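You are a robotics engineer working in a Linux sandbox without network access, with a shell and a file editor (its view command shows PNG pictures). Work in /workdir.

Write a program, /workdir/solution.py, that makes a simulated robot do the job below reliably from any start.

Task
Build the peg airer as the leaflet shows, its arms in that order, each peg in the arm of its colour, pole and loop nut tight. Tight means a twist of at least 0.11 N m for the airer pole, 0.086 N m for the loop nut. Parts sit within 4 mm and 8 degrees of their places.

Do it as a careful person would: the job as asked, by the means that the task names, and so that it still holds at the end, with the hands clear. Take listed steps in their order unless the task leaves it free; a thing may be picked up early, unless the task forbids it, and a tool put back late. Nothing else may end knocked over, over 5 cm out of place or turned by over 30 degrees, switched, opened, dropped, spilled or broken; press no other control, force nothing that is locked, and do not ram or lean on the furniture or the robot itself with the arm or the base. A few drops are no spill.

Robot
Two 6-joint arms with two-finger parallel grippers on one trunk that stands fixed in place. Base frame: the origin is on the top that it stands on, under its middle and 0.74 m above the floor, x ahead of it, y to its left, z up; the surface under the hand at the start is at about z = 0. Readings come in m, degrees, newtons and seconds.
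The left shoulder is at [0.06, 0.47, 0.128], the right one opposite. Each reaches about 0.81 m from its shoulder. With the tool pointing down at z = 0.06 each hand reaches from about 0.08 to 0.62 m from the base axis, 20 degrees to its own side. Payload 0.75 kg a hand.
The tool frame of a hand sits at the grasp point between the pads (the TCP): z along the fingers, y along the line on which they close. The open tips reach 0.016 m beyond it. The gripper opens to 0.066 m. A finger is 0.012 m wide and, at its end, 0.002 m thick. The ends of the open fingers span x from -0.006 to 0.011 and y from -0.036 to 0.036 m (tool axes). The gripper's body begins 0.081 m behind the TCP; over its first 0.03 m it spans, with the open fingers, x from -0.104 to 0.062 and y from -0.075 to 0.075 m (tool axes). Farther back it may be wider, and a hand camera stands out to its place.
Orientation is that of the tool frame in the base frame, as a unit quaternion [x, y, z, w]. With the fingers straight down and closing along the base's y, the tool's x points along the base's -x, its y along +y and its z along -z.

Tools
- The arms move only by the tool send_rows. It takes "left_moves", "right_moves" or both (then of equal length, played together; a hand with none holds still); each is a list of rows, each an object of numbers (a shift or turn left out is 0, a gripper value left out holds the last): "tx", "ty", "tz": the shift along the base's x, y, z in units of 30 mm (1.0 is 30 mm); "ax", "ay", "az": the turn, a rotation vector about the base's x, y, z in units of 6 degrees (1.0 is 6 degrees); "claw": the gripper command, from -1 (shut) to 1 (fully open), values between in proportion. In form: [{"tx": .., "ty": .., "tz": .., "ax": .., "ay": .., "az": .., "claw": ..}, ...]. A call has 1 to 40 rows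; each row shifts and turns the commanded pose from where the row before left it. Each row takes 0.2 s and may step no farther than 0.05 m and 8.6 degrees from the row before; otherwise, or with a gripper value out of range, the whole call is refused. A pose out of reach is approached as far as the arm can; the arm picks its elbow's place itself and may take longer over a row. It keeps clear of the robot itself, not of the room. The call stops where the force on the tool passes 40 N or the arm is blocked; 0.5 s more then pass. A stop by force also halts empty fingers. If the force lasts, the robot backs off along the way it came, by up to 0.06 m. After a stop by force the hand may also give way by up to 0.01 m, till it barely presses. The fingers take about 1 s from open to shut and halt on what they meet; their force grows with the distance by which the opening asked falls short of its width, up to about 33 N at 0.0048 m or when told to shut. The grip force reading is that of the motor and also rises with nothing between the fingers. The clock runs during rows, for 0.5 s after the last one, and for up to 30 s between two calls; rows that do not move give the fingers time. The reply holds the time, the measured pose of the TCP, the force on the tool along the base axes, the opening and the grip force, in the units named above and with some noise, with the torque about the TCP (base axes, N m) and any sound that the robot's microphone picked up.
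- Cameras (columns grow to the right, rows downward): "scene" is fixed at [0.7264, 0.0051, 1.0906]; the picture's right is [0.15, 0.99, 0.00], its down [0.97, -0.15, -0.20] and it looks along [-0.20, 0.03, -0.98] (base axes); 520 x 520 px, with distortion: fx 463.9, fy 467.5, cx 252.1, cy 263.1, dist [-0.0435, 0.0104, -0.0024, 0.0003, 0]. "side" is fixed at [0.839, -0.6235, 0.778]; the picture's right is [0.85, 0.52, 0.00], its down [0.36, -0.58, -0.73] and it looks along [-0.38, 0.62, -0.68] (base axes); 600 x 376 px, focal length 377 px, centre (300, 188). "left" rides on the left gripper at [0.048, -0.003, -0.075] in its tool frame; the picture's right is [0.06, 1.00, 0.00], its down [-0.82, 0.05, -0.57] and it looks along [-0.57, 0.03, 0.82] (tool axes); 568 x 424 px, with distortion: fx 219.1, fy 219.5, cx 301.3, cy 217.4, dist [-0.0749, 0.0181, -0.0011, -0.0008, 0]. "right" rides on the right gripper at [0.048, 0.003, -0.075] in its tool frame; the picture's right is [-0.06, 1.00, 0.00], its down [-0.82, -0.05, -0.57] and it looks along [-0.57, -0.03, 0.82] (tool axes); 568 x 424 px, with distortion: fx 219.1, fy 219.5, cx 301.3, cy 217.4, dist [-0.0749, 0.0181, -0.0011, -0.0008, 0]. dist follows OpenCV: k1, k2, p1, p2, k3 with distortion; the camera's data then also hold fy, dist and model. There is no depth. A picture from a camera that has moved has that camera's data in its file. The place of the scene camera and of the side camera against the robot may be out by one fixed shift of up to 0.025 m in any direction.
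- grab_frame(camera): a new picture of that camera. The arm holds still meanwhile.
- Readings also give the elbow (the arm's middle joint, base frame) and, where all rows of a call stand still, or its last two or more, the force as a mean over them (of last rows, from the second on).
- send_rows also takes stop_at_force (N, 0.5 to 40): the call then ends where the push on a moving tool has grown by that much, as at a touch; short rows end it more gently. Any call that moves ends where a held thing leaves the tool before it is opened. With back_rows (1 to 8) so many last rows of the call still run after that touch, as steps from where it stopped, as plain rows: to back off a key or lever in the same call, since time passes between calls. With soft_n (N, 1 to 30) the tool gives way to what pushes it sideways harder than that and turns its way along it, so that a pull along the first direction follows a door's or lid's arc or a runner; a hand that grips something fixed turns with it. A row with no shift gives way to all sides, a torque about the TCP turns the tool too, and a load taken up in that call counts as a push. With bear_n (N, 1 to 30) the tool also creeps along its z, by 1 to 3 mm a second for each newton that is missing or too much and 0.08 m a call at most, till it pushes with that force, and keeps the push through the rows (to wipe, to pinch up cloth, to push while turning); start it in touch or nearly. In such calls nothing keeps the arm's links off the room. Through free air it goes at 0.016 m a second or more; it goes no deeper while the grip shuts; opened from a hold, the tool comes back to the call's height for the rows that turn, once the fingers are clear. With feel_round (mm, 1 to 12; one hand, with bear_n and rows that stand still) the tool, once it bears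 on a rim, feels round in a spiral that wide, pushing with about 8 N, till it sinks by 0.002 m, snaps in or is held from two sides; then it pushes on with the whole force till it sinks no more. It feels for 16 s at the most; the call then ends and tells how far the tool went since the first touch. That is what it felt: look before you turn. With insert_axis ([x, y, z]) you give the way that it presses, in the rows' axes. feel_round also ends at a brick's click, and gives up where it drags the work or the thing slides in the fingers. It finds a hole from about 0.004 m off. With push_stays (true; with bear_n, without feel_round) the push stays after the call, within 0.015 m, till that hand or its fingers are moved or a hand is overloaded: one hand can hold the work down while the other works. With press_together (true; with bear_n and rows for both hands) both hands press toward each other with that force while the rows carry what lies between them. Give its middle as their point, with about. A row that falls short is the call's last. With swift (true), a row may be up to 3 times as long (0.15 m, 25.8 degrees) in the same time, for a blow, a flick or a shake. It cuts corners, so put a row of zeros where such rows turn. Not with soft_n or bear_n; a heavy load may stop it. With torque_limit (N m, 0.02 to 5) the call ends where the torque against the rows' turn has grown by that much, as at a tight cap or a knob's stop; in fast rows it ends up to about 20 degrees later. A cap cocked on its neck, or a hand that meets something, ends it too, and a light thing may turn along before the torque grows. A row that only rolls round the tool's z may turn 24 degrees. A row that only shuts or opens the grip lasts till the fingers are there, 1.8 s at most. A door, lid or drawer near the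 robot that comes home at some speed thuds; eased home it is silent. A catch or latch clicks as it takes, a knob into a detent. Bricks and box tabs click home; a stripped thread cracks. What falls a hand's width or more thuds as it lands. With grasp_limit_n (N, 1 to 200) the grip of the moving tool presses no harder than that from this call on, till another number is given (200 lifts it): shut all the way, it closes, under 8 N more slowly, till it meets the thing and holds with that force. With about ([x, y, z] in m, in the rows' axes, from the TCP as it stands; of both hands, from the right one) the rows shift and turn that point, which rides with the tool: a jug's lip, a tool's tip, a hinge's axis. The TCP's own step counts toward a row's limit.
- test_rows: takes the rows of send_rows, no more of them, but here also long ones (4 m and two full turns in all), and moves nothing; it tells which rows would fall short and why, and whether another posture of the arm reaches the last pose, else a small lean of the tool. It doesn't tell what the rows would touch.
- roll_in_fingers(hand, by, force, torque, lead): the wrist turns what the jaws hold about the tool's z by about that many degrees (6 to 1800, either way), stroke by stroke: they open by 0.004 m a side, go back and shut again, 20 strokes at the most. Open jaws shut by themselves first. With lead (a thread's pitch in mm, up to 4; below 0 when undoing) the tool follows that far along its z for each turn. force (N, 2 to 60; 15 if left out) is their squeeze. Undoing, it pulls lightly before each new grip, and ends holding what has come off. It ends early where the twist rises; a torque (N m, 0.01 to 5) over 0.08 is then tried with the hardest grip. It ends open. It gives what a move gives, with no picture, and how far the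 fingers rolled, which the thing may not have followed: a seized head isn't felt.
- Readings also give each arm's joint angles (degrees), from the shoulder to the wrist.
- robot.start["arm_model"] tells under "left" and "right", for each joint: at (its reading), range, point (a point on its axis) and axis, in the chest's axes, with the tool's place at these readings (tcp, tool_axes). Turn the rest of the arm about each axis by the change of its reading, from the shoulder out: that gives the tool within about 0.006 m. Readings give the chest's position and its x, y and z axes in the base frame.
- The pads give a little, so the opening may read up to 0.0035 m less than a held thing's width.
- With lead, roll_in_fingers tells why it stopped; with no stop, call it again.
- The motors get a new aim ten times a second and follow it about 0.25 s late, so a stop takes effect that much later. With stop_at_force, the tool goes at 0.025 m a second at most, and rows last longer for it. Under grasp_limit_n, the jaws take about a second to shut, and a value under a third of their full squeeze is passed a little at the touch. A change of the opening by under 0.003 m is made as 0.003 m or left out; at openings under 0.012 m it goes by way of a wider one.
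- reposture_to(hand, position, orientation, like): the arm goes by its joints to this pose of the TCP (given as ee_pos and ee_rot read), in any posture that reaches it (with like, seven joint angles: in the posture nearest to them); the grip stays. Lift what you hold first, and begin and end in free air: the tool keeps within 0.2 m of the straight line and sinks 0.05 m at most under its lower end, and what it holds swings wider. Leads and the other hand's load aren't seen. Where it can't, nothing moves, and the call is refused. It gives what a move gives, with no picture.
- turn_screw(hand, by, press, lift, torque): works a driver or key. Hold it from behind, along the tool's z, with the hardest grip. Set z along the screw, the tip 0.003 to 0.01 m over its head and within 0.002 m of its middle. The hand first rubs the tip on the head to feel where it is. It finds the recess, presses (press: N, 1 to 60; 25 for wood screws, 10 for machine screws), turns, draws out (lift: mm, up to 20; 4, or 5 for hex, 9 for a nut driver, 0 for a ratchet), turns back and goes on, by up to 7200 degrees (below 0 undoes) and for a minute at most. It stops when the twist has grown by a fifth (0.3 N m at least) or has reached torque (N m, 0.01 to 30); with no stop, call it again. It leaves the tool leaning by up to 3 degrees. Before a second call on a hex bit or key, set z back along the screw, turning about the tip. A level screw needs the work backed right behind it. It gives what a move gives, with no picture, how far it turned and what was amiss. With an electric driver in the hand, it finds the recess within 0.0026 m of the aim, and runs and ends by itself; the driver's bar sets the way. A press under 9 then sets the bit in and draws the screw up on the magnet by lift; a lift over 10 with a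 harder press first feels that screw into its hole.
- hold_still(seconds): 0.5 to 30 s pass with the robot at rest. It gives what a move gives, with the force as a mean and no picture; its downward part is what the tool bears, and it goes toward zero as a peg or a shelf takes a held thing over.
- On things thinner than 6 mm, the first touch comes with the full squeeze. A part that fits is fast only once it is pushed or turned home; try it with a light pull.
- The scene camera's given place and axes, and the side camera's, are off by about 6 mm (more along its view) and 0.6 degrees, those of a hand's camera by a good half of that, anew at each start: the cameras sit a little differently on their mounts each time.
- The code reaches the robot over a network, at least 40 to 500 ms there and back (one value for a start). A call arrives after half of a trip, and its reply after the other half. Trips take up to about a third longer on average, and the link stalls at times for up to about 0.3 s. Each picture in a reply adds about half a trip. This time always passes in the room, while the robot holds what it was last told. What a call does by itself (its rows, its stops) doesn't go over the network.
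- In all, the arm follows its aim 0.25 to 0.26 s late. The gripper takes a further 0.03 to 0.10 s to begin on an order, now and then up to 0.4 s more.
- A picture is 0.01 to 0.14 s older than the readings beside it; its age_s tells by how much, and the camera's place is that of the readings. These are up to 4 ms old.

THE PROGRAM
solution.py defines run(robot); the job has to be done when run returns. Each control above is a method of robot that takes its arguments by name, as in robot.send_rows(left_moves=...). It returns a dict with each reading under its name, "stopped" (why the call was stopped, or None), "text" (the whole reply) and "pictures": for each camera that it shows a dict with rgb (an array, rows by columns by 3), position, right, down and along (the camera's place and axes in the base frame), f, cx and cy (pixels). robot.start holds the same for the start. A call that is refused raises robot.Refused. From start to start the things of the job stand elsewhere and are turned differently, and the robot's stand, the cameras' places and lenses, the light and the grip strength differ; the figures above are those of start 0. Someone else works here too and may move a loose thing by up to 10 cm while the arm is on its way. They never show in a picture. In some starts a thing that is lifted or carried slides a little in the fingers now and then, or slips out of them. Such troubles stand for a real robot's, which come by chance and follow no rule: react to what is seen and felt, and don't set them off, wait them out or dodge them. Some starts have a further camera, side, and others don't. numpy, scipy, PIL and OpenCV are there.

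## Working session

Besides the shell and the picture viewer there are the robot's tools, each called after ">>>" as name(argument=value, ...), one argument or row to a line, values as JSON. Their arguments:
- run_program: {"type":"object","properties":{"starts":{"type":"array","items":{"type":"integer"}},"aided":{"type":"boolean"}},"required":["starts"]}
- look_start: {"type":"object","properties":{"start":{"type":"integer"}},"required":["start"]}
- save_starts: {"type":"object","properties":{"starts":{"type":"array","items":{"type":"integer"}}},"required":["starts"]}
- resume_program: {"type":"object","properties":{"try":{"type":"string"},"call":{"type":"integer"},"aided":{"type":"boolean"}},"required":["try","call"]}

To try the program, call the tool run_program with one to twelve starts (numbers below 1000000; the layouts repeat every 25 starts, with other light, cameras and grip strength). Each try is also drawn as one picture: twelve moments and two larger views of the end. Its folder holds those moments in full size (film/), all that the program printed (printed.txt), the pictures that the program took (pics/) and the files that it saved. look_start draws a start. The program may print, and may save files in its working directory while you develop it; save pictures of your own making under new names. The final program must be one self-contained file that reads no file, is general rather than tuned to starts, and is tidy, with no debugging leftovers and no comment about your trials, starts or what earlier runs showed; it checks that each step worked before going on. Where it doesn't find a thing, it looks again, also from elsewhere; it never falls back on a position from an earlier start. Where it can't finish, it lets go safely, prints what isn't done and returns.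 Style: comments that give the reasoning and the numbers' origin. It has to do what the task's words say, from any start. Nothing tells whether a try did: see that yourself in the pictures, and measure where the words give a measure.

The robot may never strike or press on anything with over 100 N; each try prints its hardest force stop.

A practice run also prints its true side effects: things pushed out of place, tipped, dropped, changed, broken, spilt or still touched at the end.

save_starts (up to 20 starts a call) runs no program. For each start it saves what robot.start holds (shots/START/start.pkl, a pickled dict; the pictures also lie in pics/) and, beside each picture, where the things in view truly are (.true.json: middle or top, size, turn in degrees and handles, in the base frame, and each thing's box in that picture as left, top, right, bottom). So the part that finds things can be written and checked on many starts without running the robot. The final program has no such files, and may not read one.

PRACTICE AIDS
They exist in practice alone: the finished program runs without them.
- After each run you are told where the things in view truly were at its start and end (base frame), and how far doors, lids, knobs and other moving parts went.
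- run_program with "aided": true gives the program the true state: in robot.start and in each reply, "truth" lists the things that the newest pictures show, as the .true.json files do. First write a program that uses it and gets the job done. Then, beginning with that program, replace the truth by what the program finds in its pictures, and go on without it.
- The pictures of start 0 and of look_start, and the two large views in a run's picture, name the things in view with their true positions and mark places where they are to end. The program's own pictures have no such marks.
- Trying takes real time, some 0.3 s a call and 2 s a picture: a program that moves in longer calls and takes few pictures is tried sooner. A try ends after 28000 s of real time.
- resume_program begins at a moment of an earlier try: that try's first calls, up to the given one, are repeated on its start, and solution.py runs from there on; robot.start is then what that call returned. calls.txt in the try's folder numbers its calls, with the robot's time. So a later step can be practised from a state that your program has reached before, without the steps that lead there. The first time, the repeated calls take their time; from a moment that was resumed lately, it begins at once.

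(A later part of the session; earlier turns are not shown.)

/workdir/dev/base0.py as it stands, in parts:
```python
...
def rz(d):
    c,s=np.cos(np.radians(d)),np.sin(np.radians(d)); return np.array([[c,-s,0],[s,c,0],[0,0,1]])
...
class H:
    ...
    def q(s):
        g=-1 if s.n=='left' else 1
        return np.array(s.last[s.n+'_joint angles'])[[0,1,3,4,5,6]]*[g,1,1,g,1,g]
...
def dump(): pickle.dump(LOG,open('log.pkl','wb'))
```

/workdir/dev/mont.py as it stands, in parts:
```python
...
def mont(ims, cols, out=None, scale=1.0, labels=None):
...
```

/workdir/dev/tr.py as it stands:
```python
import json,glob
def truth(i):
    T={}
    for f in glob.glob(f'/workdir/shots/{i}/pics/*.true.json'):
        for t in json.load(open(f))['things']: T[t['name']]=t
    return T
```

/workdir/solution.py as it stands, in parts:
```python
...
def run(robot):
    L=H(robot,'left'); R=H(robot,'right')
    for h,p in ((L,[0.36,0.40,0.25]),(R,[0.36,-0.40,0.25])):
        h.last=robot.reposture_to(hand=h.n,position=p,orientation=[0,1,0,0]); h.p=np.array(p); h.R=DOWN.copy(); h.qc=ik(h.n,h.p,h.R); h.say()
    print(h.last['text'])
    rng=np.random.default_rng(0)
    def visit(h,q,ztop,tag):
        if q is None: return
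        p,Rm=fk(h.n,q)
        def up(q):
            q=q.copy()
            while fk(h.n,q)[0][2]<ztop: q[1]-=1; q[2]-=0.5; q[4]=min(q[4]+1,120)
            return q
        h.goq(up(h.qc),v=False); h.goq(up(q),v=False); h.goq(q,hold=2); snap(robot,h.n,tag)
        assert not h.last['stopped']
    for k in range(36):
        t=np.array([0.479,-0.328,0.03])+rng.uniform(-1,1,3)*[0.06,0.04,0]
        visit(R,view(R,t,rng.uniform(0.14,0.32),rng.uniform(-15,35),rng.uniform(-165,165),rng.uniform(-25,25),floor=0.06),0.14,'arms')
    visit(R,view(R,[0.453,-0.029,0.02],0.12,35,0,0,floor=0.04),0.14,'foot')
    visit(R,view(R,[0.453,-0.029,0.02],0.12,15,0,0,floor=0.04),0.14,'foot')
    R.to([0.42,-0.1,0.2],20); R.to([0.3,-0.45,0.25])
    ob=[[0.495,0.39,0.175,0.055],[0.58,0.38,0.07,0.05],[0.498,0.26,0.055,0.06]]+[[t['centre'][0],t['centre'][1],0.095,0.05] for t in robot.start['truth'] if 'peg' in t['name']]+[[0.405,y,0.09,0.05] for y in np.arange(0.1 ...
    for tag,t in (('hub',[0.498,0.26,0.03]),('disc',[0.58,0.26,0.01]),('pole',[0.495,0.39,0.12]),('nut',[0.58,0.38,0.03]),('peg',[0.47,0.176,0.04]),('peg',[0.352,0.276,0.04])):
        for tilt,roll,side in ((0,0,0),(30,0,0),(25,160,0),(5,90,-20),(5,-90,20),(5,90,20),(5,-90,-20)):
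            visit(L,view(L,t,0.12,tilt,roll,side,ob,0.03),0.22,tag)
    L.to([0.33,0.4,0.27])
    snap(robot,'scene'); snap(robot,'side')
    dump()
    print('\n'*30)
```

View /workdir/v/a.png

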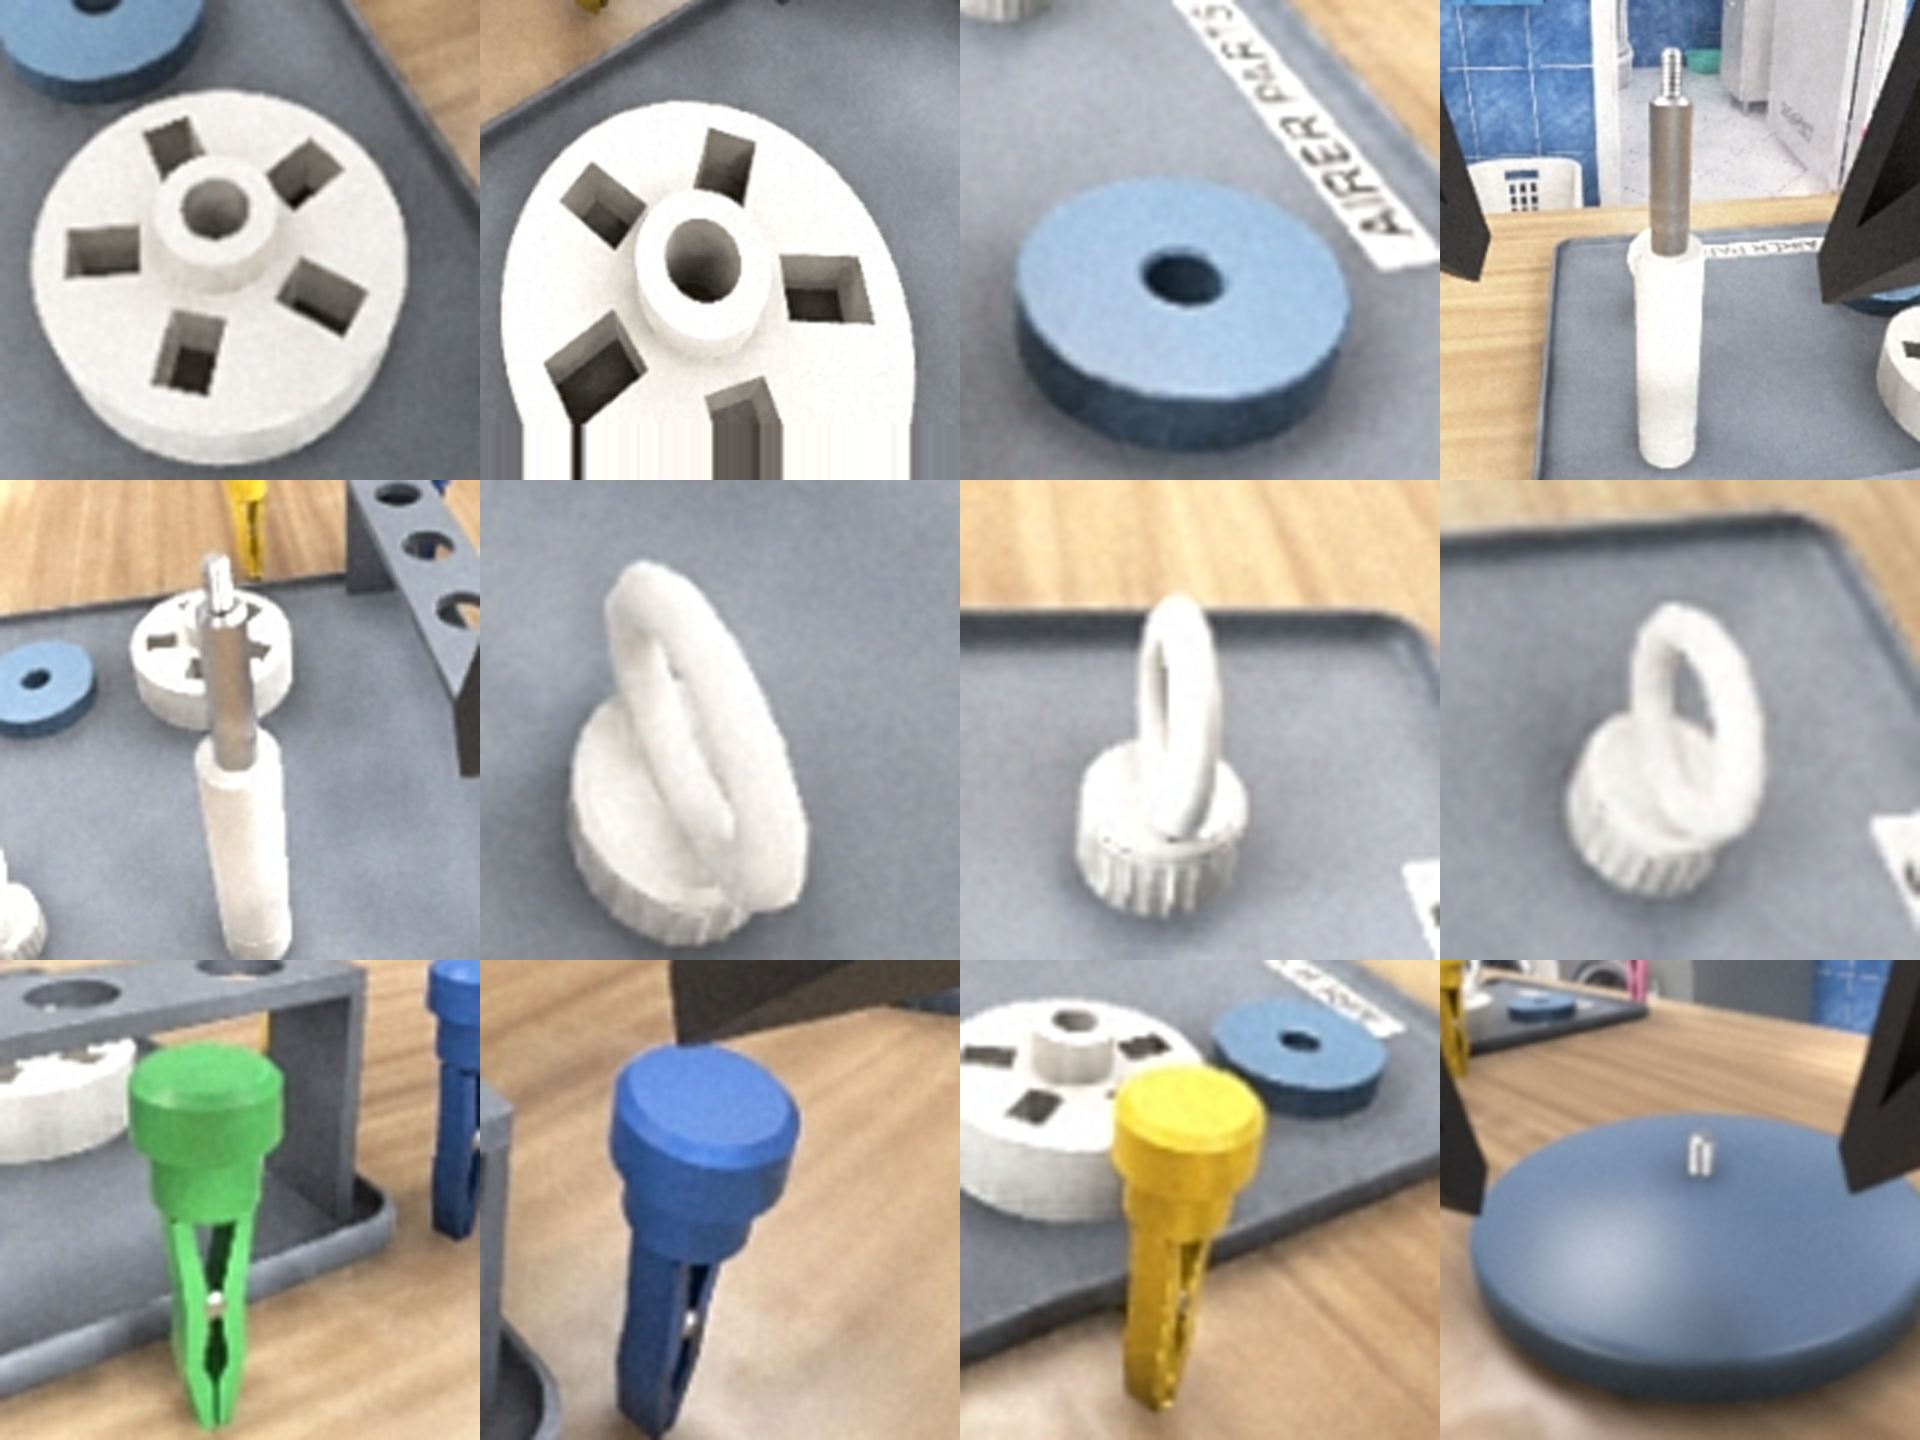

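View /workdir/v/b.png

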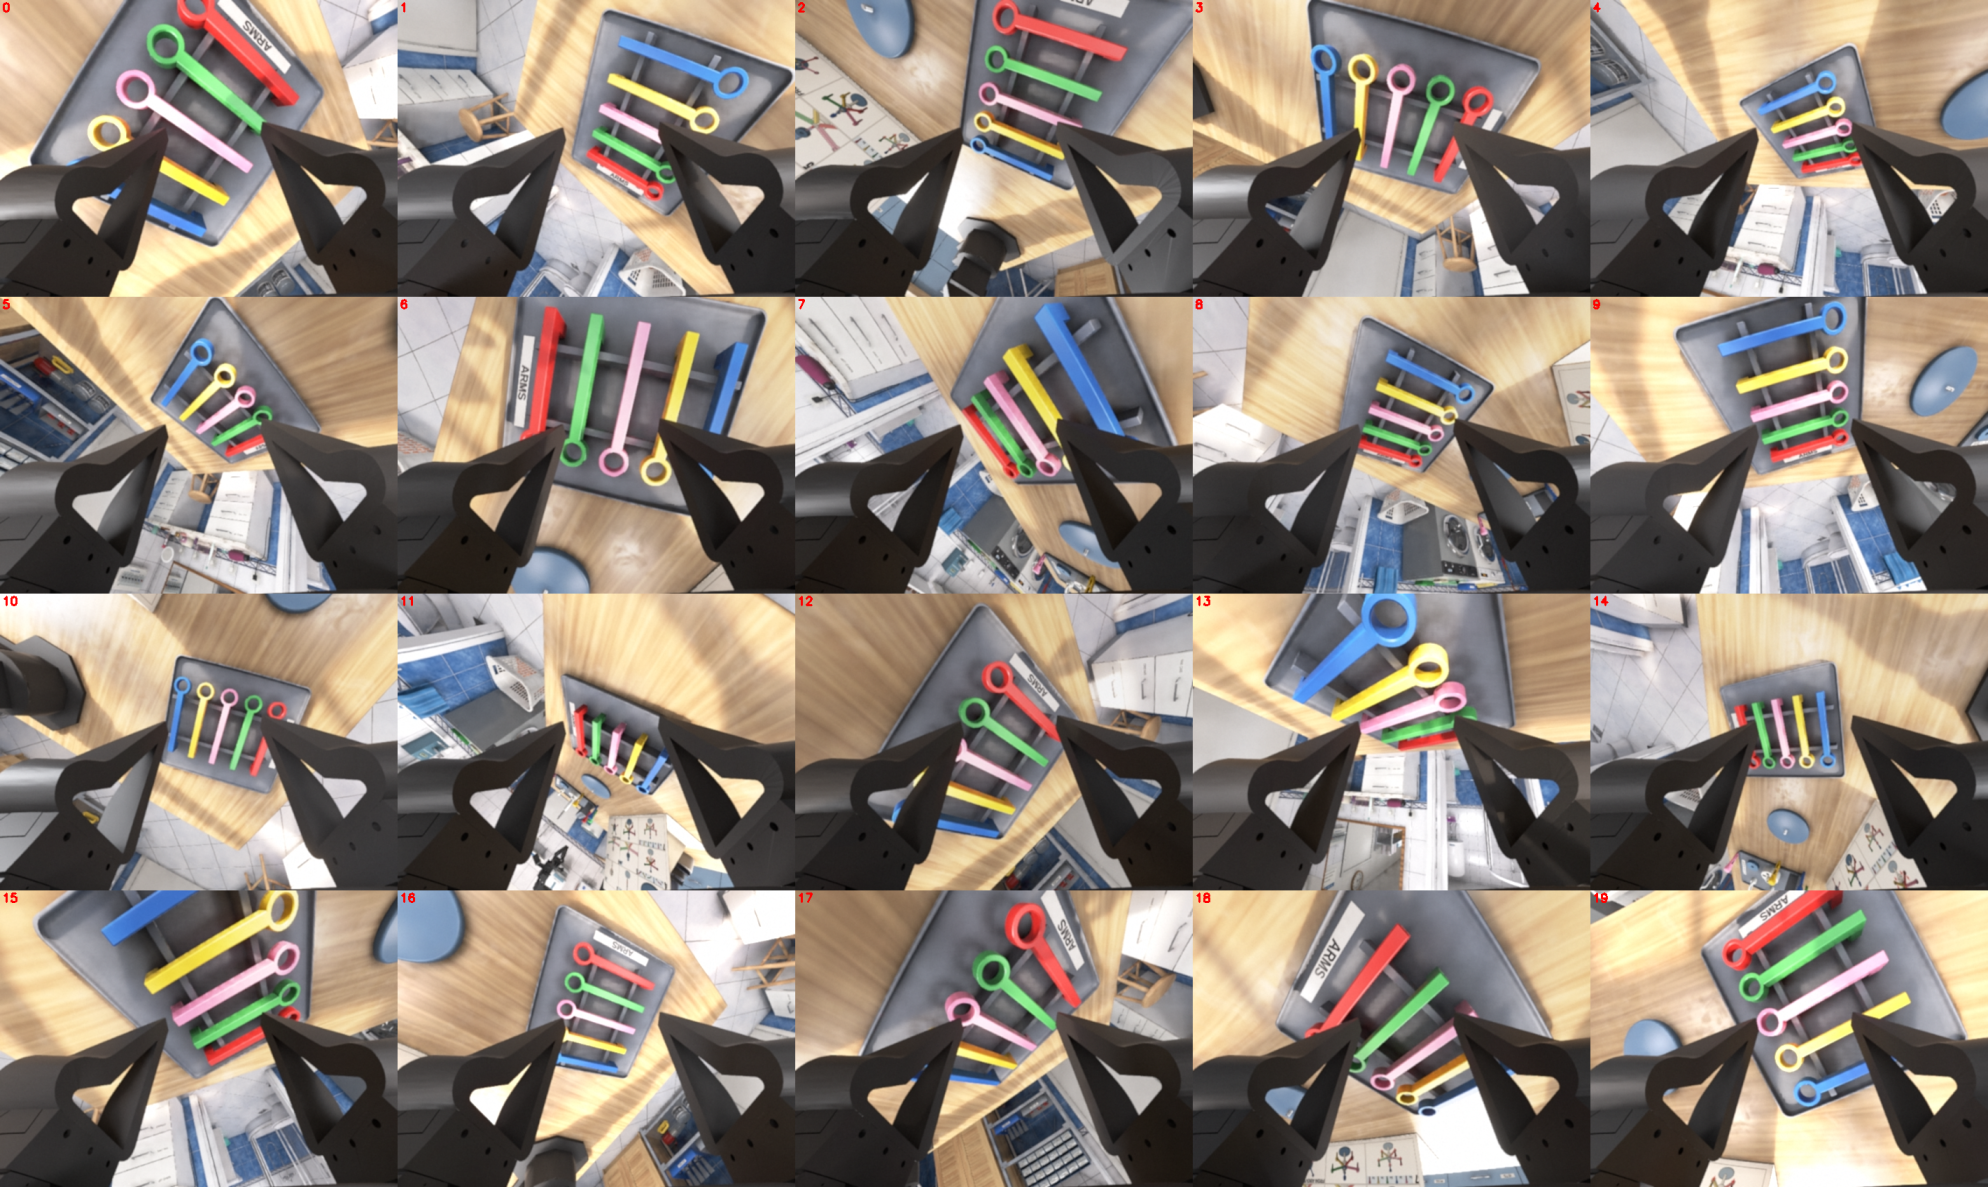

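```bash
cd /workdir; cat > dev/vis0.py <<'E'
import numpy as np, cv2
from scipy.spatial.transform import Rotation as Rot
from base0 import *
MM=1e-3
def unit(v): return v/np.maximum(np.linalg.norm(v,axis=-1,keepdims=True),1e-12)
def frame(p=(0,0,0),R=np.eye(3)):
    T=np.eye(4); T[:3,:3]=R; T[:3,3]=p; return T
def inv(T): return frame(-T[:3,:3].T@T[:3,3],T[:3,:3].T)
def app(T,P): return np.asarray(P)@T[:3,:3].T+T[:3,3]
def tw(x): return frame(x[:3],cv2.Rodrigues(np.array(x[3:6],float))[0])
class Pic:
    def __init__(s,d):
        s.rgb=d['rgb']; s.im=cv2.GaussianBlur(s.rgb.astype(np.float32),(0,0),0.6)
        u,_,v=np.linalg.svd(np.c_[d['right'],d['down'],d['along']]); s.T0=frame(d['position'],u@v); s.T=s.T0.copy()
        s.f=np.array([d['f'],d.get('fy',d['f'])]); s.c=np.array([d['cx'],d['cy']]); s.k=np.array(d.get('dist',np.zeros(5)),float)
        s.block=np.zeros(s.rgb.shape[:2],bool)
    def pix(s,C):
        z=np.maximum(C[...,2],1e-3); x=C[...,0]/z; y=C[...,1]/z; r=np.minimum(x*x+y*y,6); k1,k2,p1,p2,k3=s.k
        g=1+r*(k1+r*(k2+r*k3))
        return np.stack([x*g+2*p1*x*y+p2*(r+2*x*x),y*g+p1*(r+2*y*y)+2*p2*x*y],-1)*s.f+s.c
    def project(s,P): return s.pix(app(inv(s.T),P))
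    def rays(s,uv):
        K=np.array([[s.f[0],0,s.c[0]],[0,s.f[1],s.c[1]],[0,0,1]])
        n=cv2.undistortPoints(np.asarray(uv,float).reshape(-1,1,2),K,s.k).reshape(-1,2)
        return unit(np.c_[n,np.ones(len(n))])@s.T[:3,:3].T
    def onz(s,uv,z):
        d=s.rays(uv); return s.T[:3,3]+d*((z-s.T[2,3])/d[:,2:3])
    def sample(s,uv,im=None):
        uv=uv.astype(np.float32); return cv2.remap(s.im if im is None else im,uv[...,0],uv[...,1],cv2.INTER_LINEAR,borderMode=cv2.BORDER_REPLICATE)
class Cyl:
    "frustum with optional bore"
    def __init__(s,r,z0,z1,bore=0,r1=None,x=0,y=0,n=36,m=6):
        s.r=r; s.r1=r if r1 is None else r1; s.z0=z0; s.z1=z1; s.bore=bore; s.o=np.array([x,y,0]); s.n=n; s.m=m
    def sd(s,P):
        P=P-s.o; rho=np.hypot(P[...,0],P[...,1]); z=P[...,2]
        d=np.maximum(rho-(s.r+(s.r1-s.r)*(z-s.z0)/(s.z1-s.z0)),np.maximum(s.z0-z,z-s.z1))
        return np.maximum(d,s.bore-rho) if s.bore else d
    def edges(s,eye):
        a=(np.arange(s.n)+.5)*2*np.pi/s.n; U=np.c_[np.cos(a),np.sin(a),0*a]; Tn=np.c_[-U[:,1],U[:,0],0*a]; Z=np.array([0,0,1.]); sl=(s.r1-s.r)/(s.z1-s.z0)
        out=[]
        for r,z,sg in ((s.r,s.z0,-1),(s.r1,s.z1,1)):
            out.append((s.o+U*r+Z*z,Tn,unit(U-sl*Z),0*U+sg*Z))
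            if s.bore: out.append((s.o+U*s.bore+Z*z,Tn,-U,0*U+sg*Z))
        e=eye-s.o; c=np.clip((s.r+sl*(e[2]-s.z0))/np.hypot(e[0],e[1]),-1,1); t=(np.arange(s.m)[:,None]+.5)/s.m
        for sg in (1,-1):
            b=np.arctan2(e[1],e[0])+sg*np.arccos(c); u=np.array([np.cos(b),np.sin(b),0]); P=s.o+u*(s.r+(s.r1-s.r)*t)+Z*(s.z0+(s.z1-s.z0)*t)
            v=unit(eye-P); n=unit(u-sl*Z)
            out.append((P,0*P+unit(Z+sl*u),n+.02*v,n-.02*v))
        return [np.concatenate(x) for x in zip(*out)]
class Box:
    def __init__(s,lo,hi,n=(6,6,6),yaw=0): s.lo=np.array(lo,float); s.hi=np.array(hi,float); s.n=n; s.R=rz(yaw)
    def sd(s,P):
        P=P@s.R; return np.maximum(s.lo-P,P-s.hi).max(-1)
    def edges(s,eye):
        out=[]; I=np.eye(3); c=(s.lo+s.hi)/2; h=(s.hi-s.lo)/2
        for a in range(3):
            b,d=(a+1)%3,(a+2)%3; t=(np.arange(s.n[a])[:,None]+1)/(s.n[a]+1)*2-1
            for sb in (1,-1):
                for sd in (1,-1):
                    P=c+h*(I[a]*t+sb*I[b]+sd*I[d]); out.append((P,0*P+I[a],0*P+sb*I[b],0*P+sd*I[d]))
        return [np.concatenate(x)@s.R.T for x in zip(*out)]
class Pocket:
    def __init__(s,r0,r1,w,z,yaw): s.c=np.array([[r0,-w,z],[r1,-w,z],[r1,w,z],[r0,w,z]])@rz(yaw).T
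    def sd(s,P): return np.ones(P.shape[:-1])
    def edges(s,eye):
        out=[]; t=np.array([[.25],[.42],[.58],[.75]])
        for a,b in zip(s.c,np.roll(s.c,-1,0)):
            P=a+(b-a)*t; T=unit(b-a); out.append((P,0*P+T,0*P+[-T[1],T[0],0],0*P+[0,0,1]))
        return [np.concatenate(x) for x in zip(*out)]
class Loop:
    def __init__(s,R,r,z): s.R=R; s.r=r; s.z=z
    def sd(s,P): return np.hypot(np.hypot(P[...,0],P[...,2]-s.z)-s.R,P[...,1])-s.r
    def edges(s,eye):
        a=(np.arange(32)+.5)*2*np.pi/32; C=np.c_[s.R*np.cos(a),0*a,s.z+s.R*np.sin(a)]; T=np.c_[-np.sin(a),0*a,np.cos(a)]; v=unit(eye-C); n=unit(np.cross(T,v))
        return [np.concatenate(x) for x in zip(*[(C+g*s.r*n,T,g*n+.1*v,g*n-.1*v) for g in (1,-1)])]
class Body:
    def __init__(s,name,solids,colour,T): s.name=name; s.solids=solids; s.colour=colour; s.T=T
    def sd(s,P): return np.min([q.sd(P) for q in s.solids],0)
    def edges(s,eye):
        E=[q.edges(eye) for q in s.solids]
        return [np.concatenate(x) for x in zip(*E)]+[np.concatenate([np.full(len(e[0]),isinstance(q,Pocket)) for q,e in zip(s.solids,E)])]
STEPS=np.r_[0,1,2,3.5,5,7,10:40:3,40:160:6]*MM
def visible(b,pic,others):
    eye=app(inv(b.T),pic.T[:3,3]); P,T,A,B,pocket=b.edges(eye); v=unit(eye-P)
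    fa=(A*v).sum(1)>0; fb=(B*v).sum(1)>0
    I=np.flatnonzero((fa!=fb)|(pocket&fb))
    uv=pic.project(app(b.T,P[I])); h,w=pic.block.shape
    ok=(uv>3).all(1)&(uv<[w-4,h-4]).all(1)&(app(inv(pic.T)@b.T,P[I])[:,2]>0.02); I=I[ok]; uv=uv[ok]
    I=I[~pic.block[uv[:,1].astype(int),uv[:,0].astype(int)]]
    out=unit(np.cross(T,v)); out*=np.sign((out*np.where(pocket[:,None],A,A+B)).sum(1,keepdims=True))
    S=P+out*0.3*MM
    ray=S[I,None]+v[I,None]*STEPS[:,None]; ok=b.sd(ray).min(1)>0
    for o in others:
        if o is not b and np.linalg.norm(o.T[:3,3]-b.T[:3,3])<0.25: ok&=o.sd(app(inv(o.T)@b.T,ray[:,2:])).min(1)>-0.2*MM
    I=I[ok]
    I=I[(b.sd(S[I,None]-v[I,None]*STEPS[:,None]).min(1)>0)|pocket[I]]
    return I,out[I]
HUE={'red':(358,),'yellow':(50,),'green':(125,),'blue':(215,),'pink':(335,),'slate':(208,)}
def like(c,rgb):
    r,g,b=np.moveaxis(rgb+6,-1,0); s=r+g+b
    if c=='red': return (r-np.maximum(g,b)-np.maximum(g-b,0))/s*3
    if c=='yellow': return (np.minimum(g,r)-b-.8*np.abs(r-g))/s*4
    if c=='green': return (g-np.maximum(r,b))/s*4
    if c=='blue': return (b-r)/s*3
    if c=='slate': return (b-r)/s*6
    if c=='pink': return (np.minimum((r-g)*.5,b-g))/s*20
    if c=='white': return np.log(np.minimum(r,b))*1.5
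    if c=='tray': return (b-r)/s*5
def measure(pic,uv,n,colour,R):
    s=np.arange(-R-2,R+2.01,0.5); t=np.c_[-n[:,1],n[:,0]]
    prof=np.mean([pic.sample(uv[:,None]+n[:,None]*s[:,None]+t[:,None]*k) for k in (-1,0,1)],0)
    g=np.linalg.norm(prof[:,2:]-prof[:,:-2],axis=2)[:,2:-2]
    L=like(colour,prof); pol=np.clip(L[:,:-8]-L[:,8:],0,1)
    a,m,c=g[:,:-2],g[:,1:-1],g[:,2:]; s=s[4:-4]
    sc=(m>=a)*(m>c)*m/(m+10)*pol*np.exp(-.5*(s/R)**2)
    k=sc.argmax(1); i=np.arange(len(k)); a,m,c=a[i,k],m[i,k],c[i,k]
    return s[k]+0.25*np.clip((c-a)/np.maximum(2*m-a-c,1e-6),-1,1),sc[i,k]
def normals(pic,b,P,T,out):
    uv=pic.project(app(b.T,P)); t=unit(pic.project(app(b.T,P+T*1e-4))-uv); n=np.c_[-t[:,1],t[:,0]]
    return uv,n*np.sign(((pic.project(app(b.T,P+out*1e-4))-uv)*n).sum(1,keepdims=True))
def observe(pic,bodies,R,allb=None):
    O=[]
    for b in bodies:
        if b.colour is None: continue
        I,out=visible(b,pic,allb or bodies)
        if len(I)==0: continue
        P,T=[x[I] for x in b.edges(app(inv(b.T),pic.T[:3,3]))[:2]]
        uv,n=normals(pic,b,P,T,out); d,w=measure(pic,uv,n,b.colour,R)
        O.append(dict(b=b,I=I,P=P,uv=uv,n=n,hit=uv+n*d[:,None],w=w))
    return O
def draw(pic,O,sc=2):
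    im=cv2.resize(pic.rgb[:,:,::-1],None,fx=sc,fy=sc,interpolation=cv2.INTER_CUBIC)
    for o in O:
        for p,w in zip(o['uv'],o['w']): cv2.circle(im,tuple(np.round(((p+.5)*sc-.5)*16).astype(int)),16,(0,0,0) if w>0.1 else (255,0,255),-1,cv2.LINE_AA,4)
    return im
E
cat > dev/ba.py <<'E'
import sys; sys.path.insert(0,'/workdir/dev')
from vis0 import *; from mont import *
G0=dict(aw=5,ah=14,ar=14.5,ab=9.8,arh=14,at=13,hubr=36,hubh=24,bossr=12,hubb=7,p0=16,p1=29.5,pw=5.3,discr=26,discb=7,poler=11,poleh=90,spr=6,sph=140,nutr=13,nuth=14,lR=15.5,lr=3.5,lz=31,
 pegh=64,pegn=9,pegnh=50,footr=68,footh=10,tx=120,ty=135,th=10,tr=15,rx=-110,rw=16,rl=118,rt=5,rp=5,rh=74)
def shapes(g):
    g={k:v*MM for k,v in g.items()}; m=MM
    S={}
    S['arm']=[Box([-74.5*m,-g['aw'],32*m-g['ah']],[74.5*m-g['ar']-g['ab']-2*m,g['aw'],32*m],(24,3,3)),Box([-74.5*m,-g['aw'],0],[-74.5*m+g['at'],g['aw'],32*m],(3,3,6)),Cyl(g['ar'],32*m-g['arh'],32*m,g['ab'],x=74.5*m-g['ar'],n=28,m=3)]
    S['hub']=[Cyl(g['hubr'],0,g['hubh'],n=48),Cyl(g['bossr'],g['hubh'],37*m)]+[Pocket(g['p0'],g['p1'],g['pw'],g['hubh'],72*k) for k in range(5)]
    S['disc']=[Cyl(g['discr'],0,12*m,g['discb'],m=3)]
    S['pole']=[Cyl(g['poler'],0,g['poleh'],m=20,n=20)]
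    S['spindle']=[Cyl(g['spr'],g['poleh'],152*m,m=20)]
    S['nut']=[Cyl(g['nutr'],0,g['nuth'],m=3),Loop(g['lR'],g['lr'],g['lz'])]
    S['peg']=[Cyl(13*m,g['pegh'],74.5*m,m=3),Cyl(g['pegn'],g['pegnh'],g['pegh'],m=3,n=2)]
    S['legs']=[Cyl(6*m,0,g['pegnh'],r1=9*m)]
    S['foot']=[Cyl(g['footr'],0,g['footh'],n=72,m=1)]
    S['tray']=[Box([-g['tx'],-g['ty'],0],[g['tx'],g['ty'],g['th']],(14,14,1))]
    S['rack']=[Box([-g['rl'],-g['rx']-g['rw'],g['rh']-g['rt']],[g['rl'],-g['rx']+g['rw'],g['rh']])]
    return S
def make(truth):
    B=[]
    for t in truth:
        n=t['name']; T=frame(t['centre'][:2]+[t['foot_top_z'][0]],rz(t['yaw']))
        for key,kind,col in (('airer arm','arm',n.split()[0]),('hub','hub','white'),('disc','disc','slate'),('pole','pole','white'),('pole','spindle',None),('nut','nut','white'),('peg','peg',n.split()[0]),('peg','legs',None),('foot','foot','slate'),('parts tray','rack',None)):
            if n.endswith(key): b=Body(n+kind,None,col,T@frame(R=rz(HUBYAW if kind=='hub' else 0))); b.kind=kind; B.append(b)
    return B
HUBYAW=18
def setshape(B,g):
    S=shapes(g)
    for b in B: b.solids=S[b.kind]
def fingermask(pics):
    m=np.percentile([p.rgb.max(2) for p in pics],85,axis=0)<125
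    m=cv2.morphologyEx(m.astype(np.uint8),cv2.MORPH_CLOSE,np.ones((15,15)))
    return cv2.dilate(m,np.ones((9,9)))>0
def coarse(pic,B,span=30):
    O=observe(pic,B,2); best=None
    S=0; d=np.stack(np.meshgrid(np.arange(-span,span+1,1.5),np.arange(-span,span+1,1.5)),-1).reshape(-1,2)
    res=[]
    Ls={o['b'].colour:like(o['b'].colour,pic.im) for o in O}
    for a in (-3,0,3):
        S=0
        for o in O:
            uv=(o['uv'][::2]-pic.c)@rz(a)[:2,:2].T+pic.c; n=o['n'][::2]; L=Ls[o['b'].colour]
            S=S+np.clip(pic.sample(uv[:,None]+d-2.5*n[:,None],L)-pic.sample(uv[:,None]+d+2.5*n[:,None],L),-.5,.7).sum(0)
        res.append((S.max(),a,d[S.argmax()]))
    _,a,dd=max(res,key=lambda r:r[0])
    pic.T=pic.T@tw([0,0,0,0,0,-np.radians(a)])@tw([0,0,0,dd[1]/240,-dd[0]/240,0])
def fitcam(pic,B,Rs=(10,8,6,4,3,2)):
    for R in Rs:
        O=observe(pic,B,R)
        if not O: return O
        P=np.concatenate([app(o['b'].T,o['P']) for o in O]); n,hit,w=[np.concatenate([o[k] for o in O]) for k in ('n','hit','w')]
        for it in range(4):
            f=lambda x:((pic.pix(app(inv(pic.T@tw(x)),P))-hit)*n).sum(1)
            r=f(np.zeros(6)); J=np.array([(f(e*1e-5)-r)/1e-5 for e in np.eye(6)]).T; W=w/(1+(r/(R/4))**2)
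            H=J.T@(J*W[:,None]); x=-np.linalg.solve(H+np.diag([1e5]*3+[2e3]*3),J.T@(W*r)); pic.T=pic.T@tw(x)
    pic.H=H; pic.rms=np.sqrt((W*r*r).sum()/W.sum()); pic.fit=W.sum()/len(W)
    return observe(pic,B,2)
def load(run,cam):
    G=pickle.load(open(f'/workdir/runs/{run}/log.pkl','rb')); pics=[]
    for a,g in zip(G,G[1:]):
        if cam in g['pictures']:
            p=Pic(g['pictures'][cam]); p.read=a; p.truth=g['truth']; pics.append(p)
    m=fingermask(pics)
    for p in pics: p.block=m
    return pics
if __name__=='__main__':
    from tr import truth
    tt=list(truth(0).values())+[dict(name='airer parts tray',centre=[.51,.32,0],yaw=90,foot_top_z=[0,0])]
    B=make(tt); setshape(B,G0)
    for cam,idx in (('right',(0,2,6,9)),('left',(0,2,3,17))):
        pics=load('006_start0',cam); ims=[]
        for i in idx:
            p=pics[i]; coarse(p,B); O=fitcam(p,B); ims.append(draw(p,O))
            D=inv(p.T0)@p.T; print(i,p.rms,p.fit,D[:3,3]*1e3,Rot.from_matrix(D[:3,:3]).as_rotvec(degrees=True))
        mont([i[:700,150:1050] for i in ims],2,f'/workdir/v/{cam}.png')
E
time python3 dev/ba.py
```

```text
0 0.5303863645777145 0.1610890524445338 [-4.9237 -1.612  -6.0791] [-0.417   2.209   1.0809]
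2 0.40299770432604615 0.24642229847430286 [ 3.0238 -4.2716  1.3999] [-2.1999  1.5063  5.0672]
6 0.4725032577473948 0.19023652291449564 [ 2.6017 10.3953 -8.3109] [ 3.8586 -2.8032  0.3134]
9 0.4163887368786453 0.25695301368615214 [ 7.5463 -4.5255 -3.5016] [-0.8443 -4.1135 -0.5224]
0 0.3301717328916843 0.2445123091424403 [-4.138  -0.4485  0.4035] [-1.6608  0.67    2.0045]
2 0.3678118733863357 0.2130965925792295 [ 7.1529  3.845  -0.6471] [ 1.2735 -1.696   1.3435]
3 0.3735219984940032 0.28471566167002665 [-0.9839  3.3951  0.8517] [1.6738 0.1369 1.0514]
17 0.3492269115511121 0.28862082619617563 [-1.3132  3.0766 -0.7216] [1.535  0.1664 1.4498]
real	0m6.227s
user	0m5.904s
sys	0m0.466s
```

View /workdir/v/left.png

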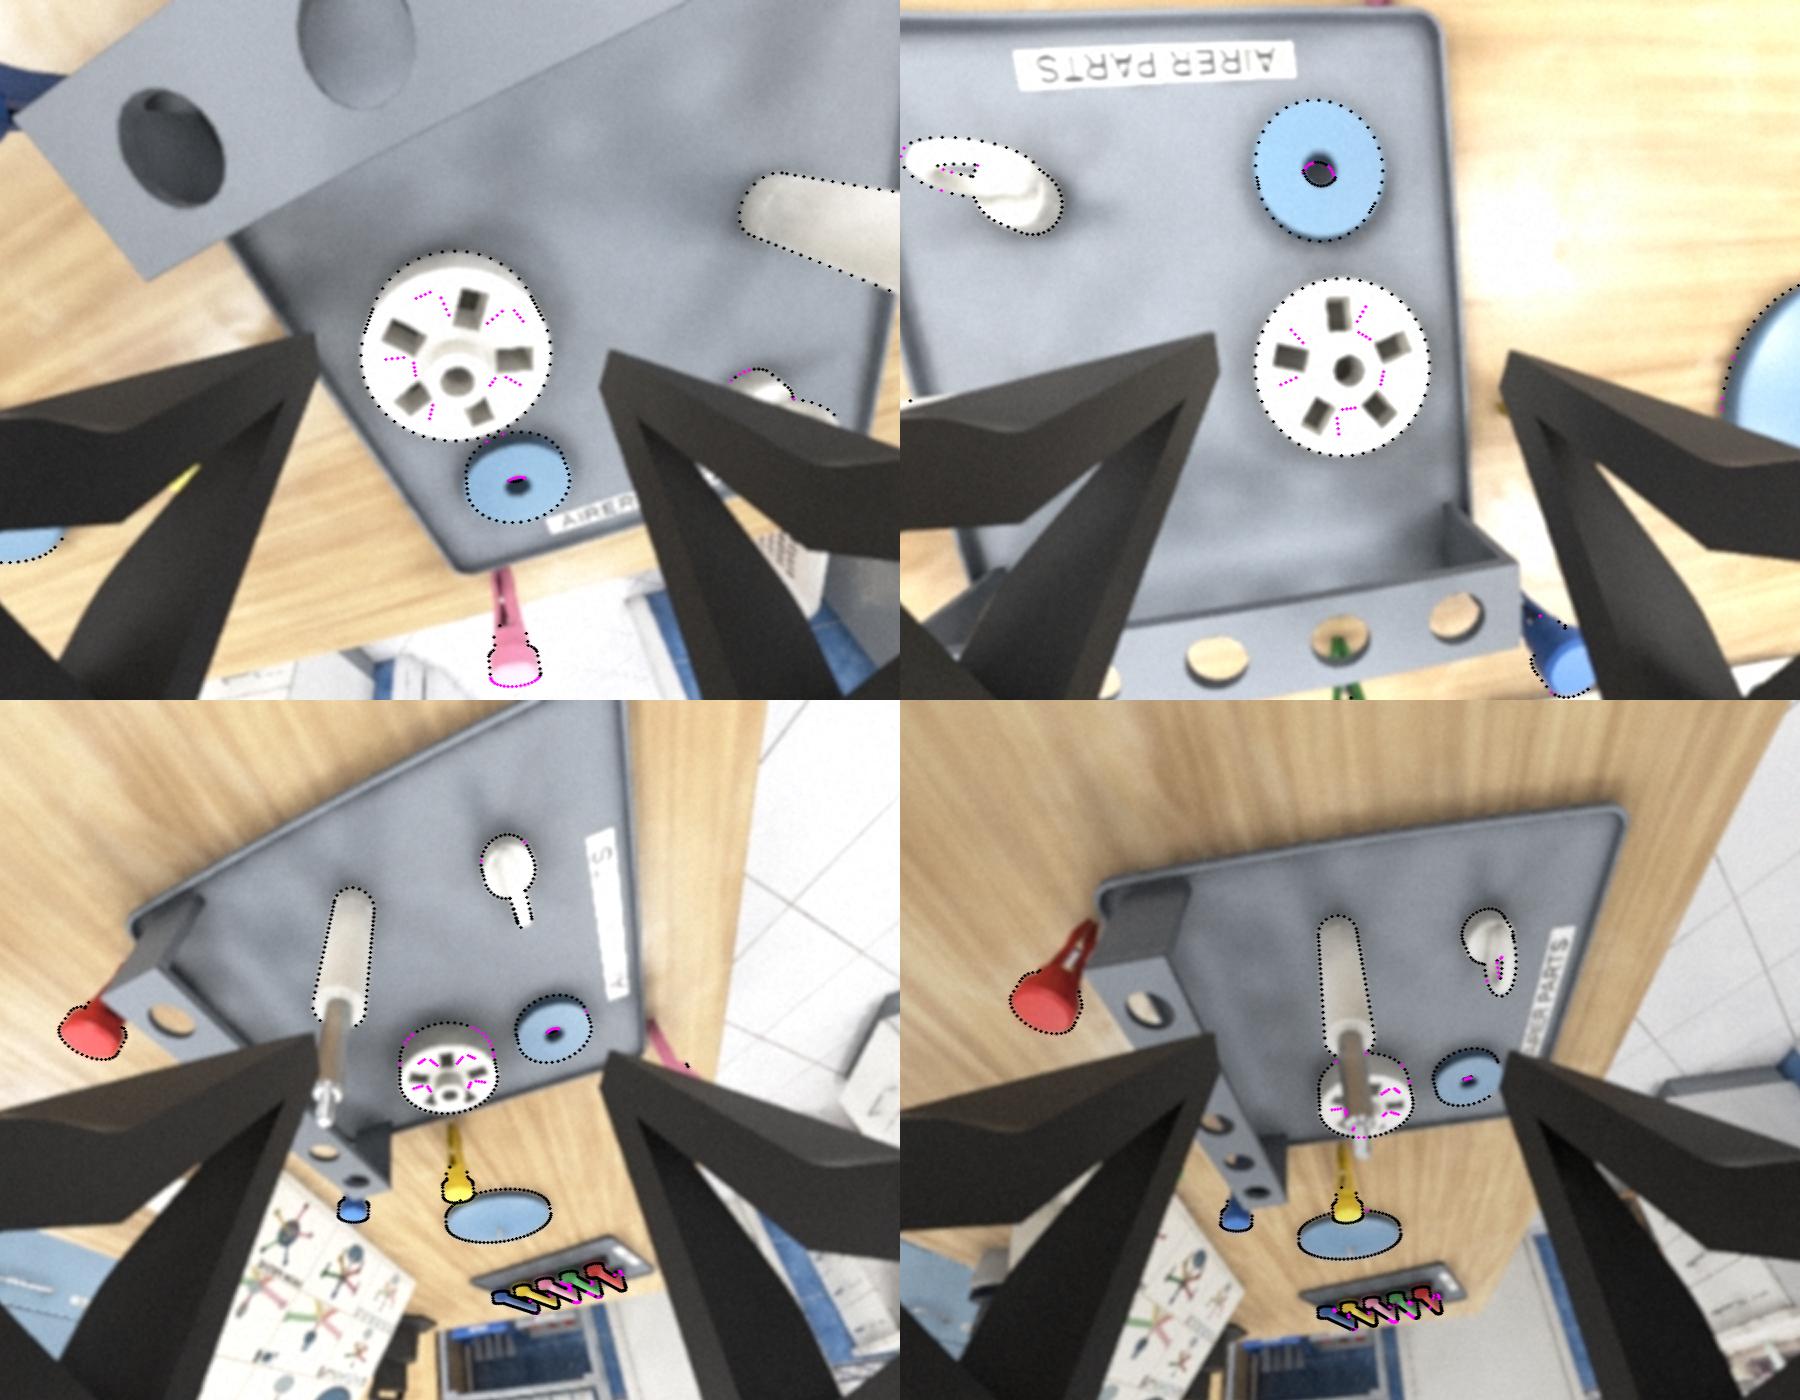

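```bash
cd /workdir; sed -i 's/S=P+out\*0.3\*MM/S=P+np.where(pocket[:,None],B,out)*0.3*MM/' dev/vis0.py; sed -i 's/^HUBYAW=18/HUBYAW=-18/' dev/ba.py; cat > dev/ba2.py <<'E'
from ba import *
from tr import truth
tt=list(truth(0).values())+[dict(name='airer parts tray',centre=[.51,.32,0],yaw=90,foot_top_z=[0,0])]
B=make(tt); g=dict(G0); setshape(B,g)
pics=[]
for run in ('006_start0','006_start25','006_start50'):
    for cam in ('left','right'):
        for i,p in enumerate(load(run,cam)):
            p.key=(run,cam,i); p.B=[b for b in B if not(run.endswith('25') and b.name.startswith('green airer')) and np.linalg.norm(b.T[:3,3]-p.T[:3,3])<0.5]
            coarse(p,p.B); O=fitcam(p,p.B)
            if p.fit>0.15 and sum(len(o['w']) for o in O)>120: pics.append(p)
            else: print('drop',p.key,p.fit)
names=[k for k in g if k not in 'tx ty th tr rx rw rl rt rp rh hubb spr sph bossr'.split()]
for it in range(5):
    nb=len(B); N=len(names)+3*nb; HH=np.zeros((N,N)); bb=np.zeros(N); store=[]
    SS=[shapes({**g,k:g[k]+0.01}) for k in names]; tot=[]
    for p in pics:
        O=observe(p,p.B,3 if it<2 else 2); Jc=[];Jg=[];r=[];w=[]
        for o in O:
            b=o['b']; f=lambda x,P:((p.pix(app(inv(p.T@tw(x))@b.T,P))-o['hit'])*o['n']).sum(1); z=np.zeros(6)
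            r0=f(z,o['P']); r.append(r0); w.append(o['w']/(1+(r0/0.6)**2)); Jc.append(np.array([(f(e*1e-5,o['P'])-r0)/1e-5 for e in np.eye(6)]).T)
            J=np.zeros((len(r0),N)); eye=app(inv(b.T),p.T[:3,3])
            for k,S in enumerate(SS):
                if names[k][:1]=='a' and b.kind!='arm' or names[k][:1]!='a' and b.kind=='arm': continue
                J[:,k]=(f(z,Body('',S[b.kind],None,None).edges(eye)[0][o['I']])-r0)/0.01
            k=len(names)+3*B.index(b)
            for j,e in enumerate(np.eye(6)[[0,1,5]]): J[:,k+j]=(f(z,app(tw(e*1e-5),o['P']))-r0)/1e-2
            Jg.append(J)
        Jc,Jg,r,w=map(np.concatenate,(Jc,Jg,r,w)); A=Jc.T@(Jc*w[:,None])+np.diag([1e4]*3+[1e2]*3); C=Jc.T@(Jg*w[:,None]); a=Jc.T@(w*r); Ai=np.linalg.inv(A)
        HH+=Jg.T@(Jg*w[:,None])-C.T@Ai@C; bb+=Jg.T@(w*r)-C.T@Ai@a; store.append((Ai,C,a)); p.H=A; tot.append(np.sqrt((w*r*r).sum()/w.sum()))
    x=-np.linalg.solve(HH+np.diag([.1]*len(names)+[100,100,1]*nb),bb)
    for p,(Ai,C,a) in zip(pics,store): p.T=p.T@tw(-Ai@(a+C@x))
    for k,n in enumerate(names): g[n]+=x[k]
    for k,b in enumerate(B): y=x[len(names)+3*k:][:3]*1e-3; b.T=b.T@tw([y[0],y[1],0,0,0,y[2]])
    setshape(B,g); print(it,np.mean(tot),{k:round(float(g[k]),2) for k in names})
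for b in B: print(b.name,b.T[:3,3]*1e3,np.degrees(np.arctan2(b.T[1,0],b.T[0,0])).round(1))
pickle.dump([dict(key=p.key,T=p.T,T0=p.T0,H=p.H,read=p.read) for p in pics],open('/workdir/dev/poses.pkl','wb'))
E
cd dev; time python3 ba2.py
```

```text
drop ('006_start0', 'left', 25) 0.2898939038648503
drop ('006_start50', 'left', 25) 0.3878162330335876
drop ('006_start50', 'right', 17) 0.1269423894608735
drop ('006_start50', 'right', 18) 0.1324255372821624
drop ('006_start50', 'right', 19) 0.14453183726369453
0 0.4075621763984902 {'aw': 5.4, 'ah': 13.65, 'ar': 15.04, 'ab': 10.42, 'arh': 13.38, 'at': 12.97, 'hubr': 35.99, 'hubh': 23.76, 'p0': 15.47, 'p1': 29.3, 'pw': 4.97, 'discr': 26.4, 'discb': 6.87, 'poler': 11.14, 'poleh': 89.67, 'nutr': 13.03, 'nuth': 14.26, 'lR': 14.79, 'lr': 3.53, 'lz': 30.98, 'pegh': 64.29, 'pegn': 9.34, 'pegnh': 50.85, 'footr': 67.44, 'footh': 10.57}
1 0.31226177964749874 {'aw': 5.57, 'ah': 13.38, 'ar': 15.25, 'ab': 10.56, 'arh': 13.08, 'at': 12.98, 'hubr': 36.0, 'hubh': 23.69, 'p0': 15.37, 'p1': 29.27, 'pw': 4.92, 'discr': 26.52, 'discb': 6.84, 'poler': 11.17, 'poleh': 89.62, 'nutr': 13.04, 'nuth': 14.33, 'lR': 14.62, 'lr': 3.57, 'lz': 30.95, 'pegh': 64.44, 'pegn': 9.49, 'pegnh': 51.39, 'footr': 67.29, 'footh': 10.69}
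2 0.27985600232959595 {'aw': 5.65, 'ah': 13.21, 'ar': 15.31, 'ab': 10.58, 'arh': 12.96, 'at': 12.97, 'hubr': 36.02, 'hubh': 23.67, 'p0': 15.35, 'p1': 29.27, 'pw': 4.91, 'discr': 26.57, 'discb': 6.84, 'poler': 11.18, 'poleh': 89.63, 'nutr': 13.06, 'nuth': 14.35, 'lR': 14.58, 'lr': 3.59, 'lz': 30.95, 'pegh': 64.52, 'pegn': 9.55, 'pegnh': 51.67, 'footr': 67.25, 'footh': 10.68}
3 0.27344532395805626 {'aw': 5.69, 'ah': 13.13, 'ar': 15.34, 'ab': 10.58, 'arh': 12.9, 'at': 12.97, 'hubr': 36.04, 'hubh': 23.64, 'p0': 15.35, 'p1': 29.27, 'pw': 4.9, 'discr': 26.6, 'discb': 6.83, 'poler': 11.19, 'poleh': 89.65, 'nutr': 13.07, 'nuth': 14.35, 'lR': 14.57, 'lr': 3.6, 'lz': 30.95, 'pegh': 64.55, 'pegn': 9.58, 'pegnh': 51.83, 'footr': 67.24, 'footh': 10.67}
4 0.2712361103497729 {'aw': 5.7, 'ah': 13.08, 'ar': 15.34, 'ab': 10.58, 'arh': 12.88, 'at': 12.96, 'hubr': 36.05, 'hubh': 23.63, 'p0': 15.36, 'p1': 29.29, 'pw': 4.9, 'discr': 26.61, 'discb': 6.84, 'poler': 11.19, 'poleh': 89.68, 'nutr': 13.07, 'nuth': 14.35, 'lR': 14.57, 'lr': 3.6, 'lz': 30.95, 'pegh': 64.56, 'pegn': 9.6, 'pegnh': 51.91, 'footr': 67.24, 'footh': 10.66}
airer footfoot [453.0527 -29.8983   0.    ] 98.0
airer hubhub [498.1438 259.9617   4.    ] 72.0
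red airer armarm [ 565.3188 -303.1082    6.    ] 106.2
red swivel pegpeg [360.6866 416.266    0.    ] 125.0
red swivel peglegs [361. 416.   0.] 125.0
yellow airer armarm [ 435.9603 -340.6352    6.    ] 106.2
yellow swivel pegpeg [470.1941 175.7256   0.    ] -161.0
yellow swivel peglegs [470. 176.   0.] -161.0
green airer armarm [ 522.1929 -315.6704    6.    ] 106.1
green swivel pegpeg [351.7606 275.9195   0.    ] -100.0
green swivel peglegs [352. 276.   0.] -100.0
blue airer armarm [ 392.8578 -353.2371    6.    ] 106.2
blue swivel pegpeg [373.953  185.6961   0.    ] 95.0
blue swivel peglegs [374. 186.   0.] 95.0
pink airer armarm [ 479.0555 -328.1873    6.    ] 106.2
pink swivel pegpeg [651.3525 227.0908   0.    ] 109.0
pink swivel peglegs [651. 227.   0.] 109.0
clamp discdisc [580.174  260.0866   4.    ] 90.0
airer polepole [495.0192 390.4775   4.    ] 90.0
airer polespindle [495. 390.   4.] 90.0
loop nutnut [580.2683 380.509    4.    ] 90.0
airer parts trayrack [510. 320.   0.] 90.0
real	2m40.820s
user	4m0.681s
sys	0m1.442s
```

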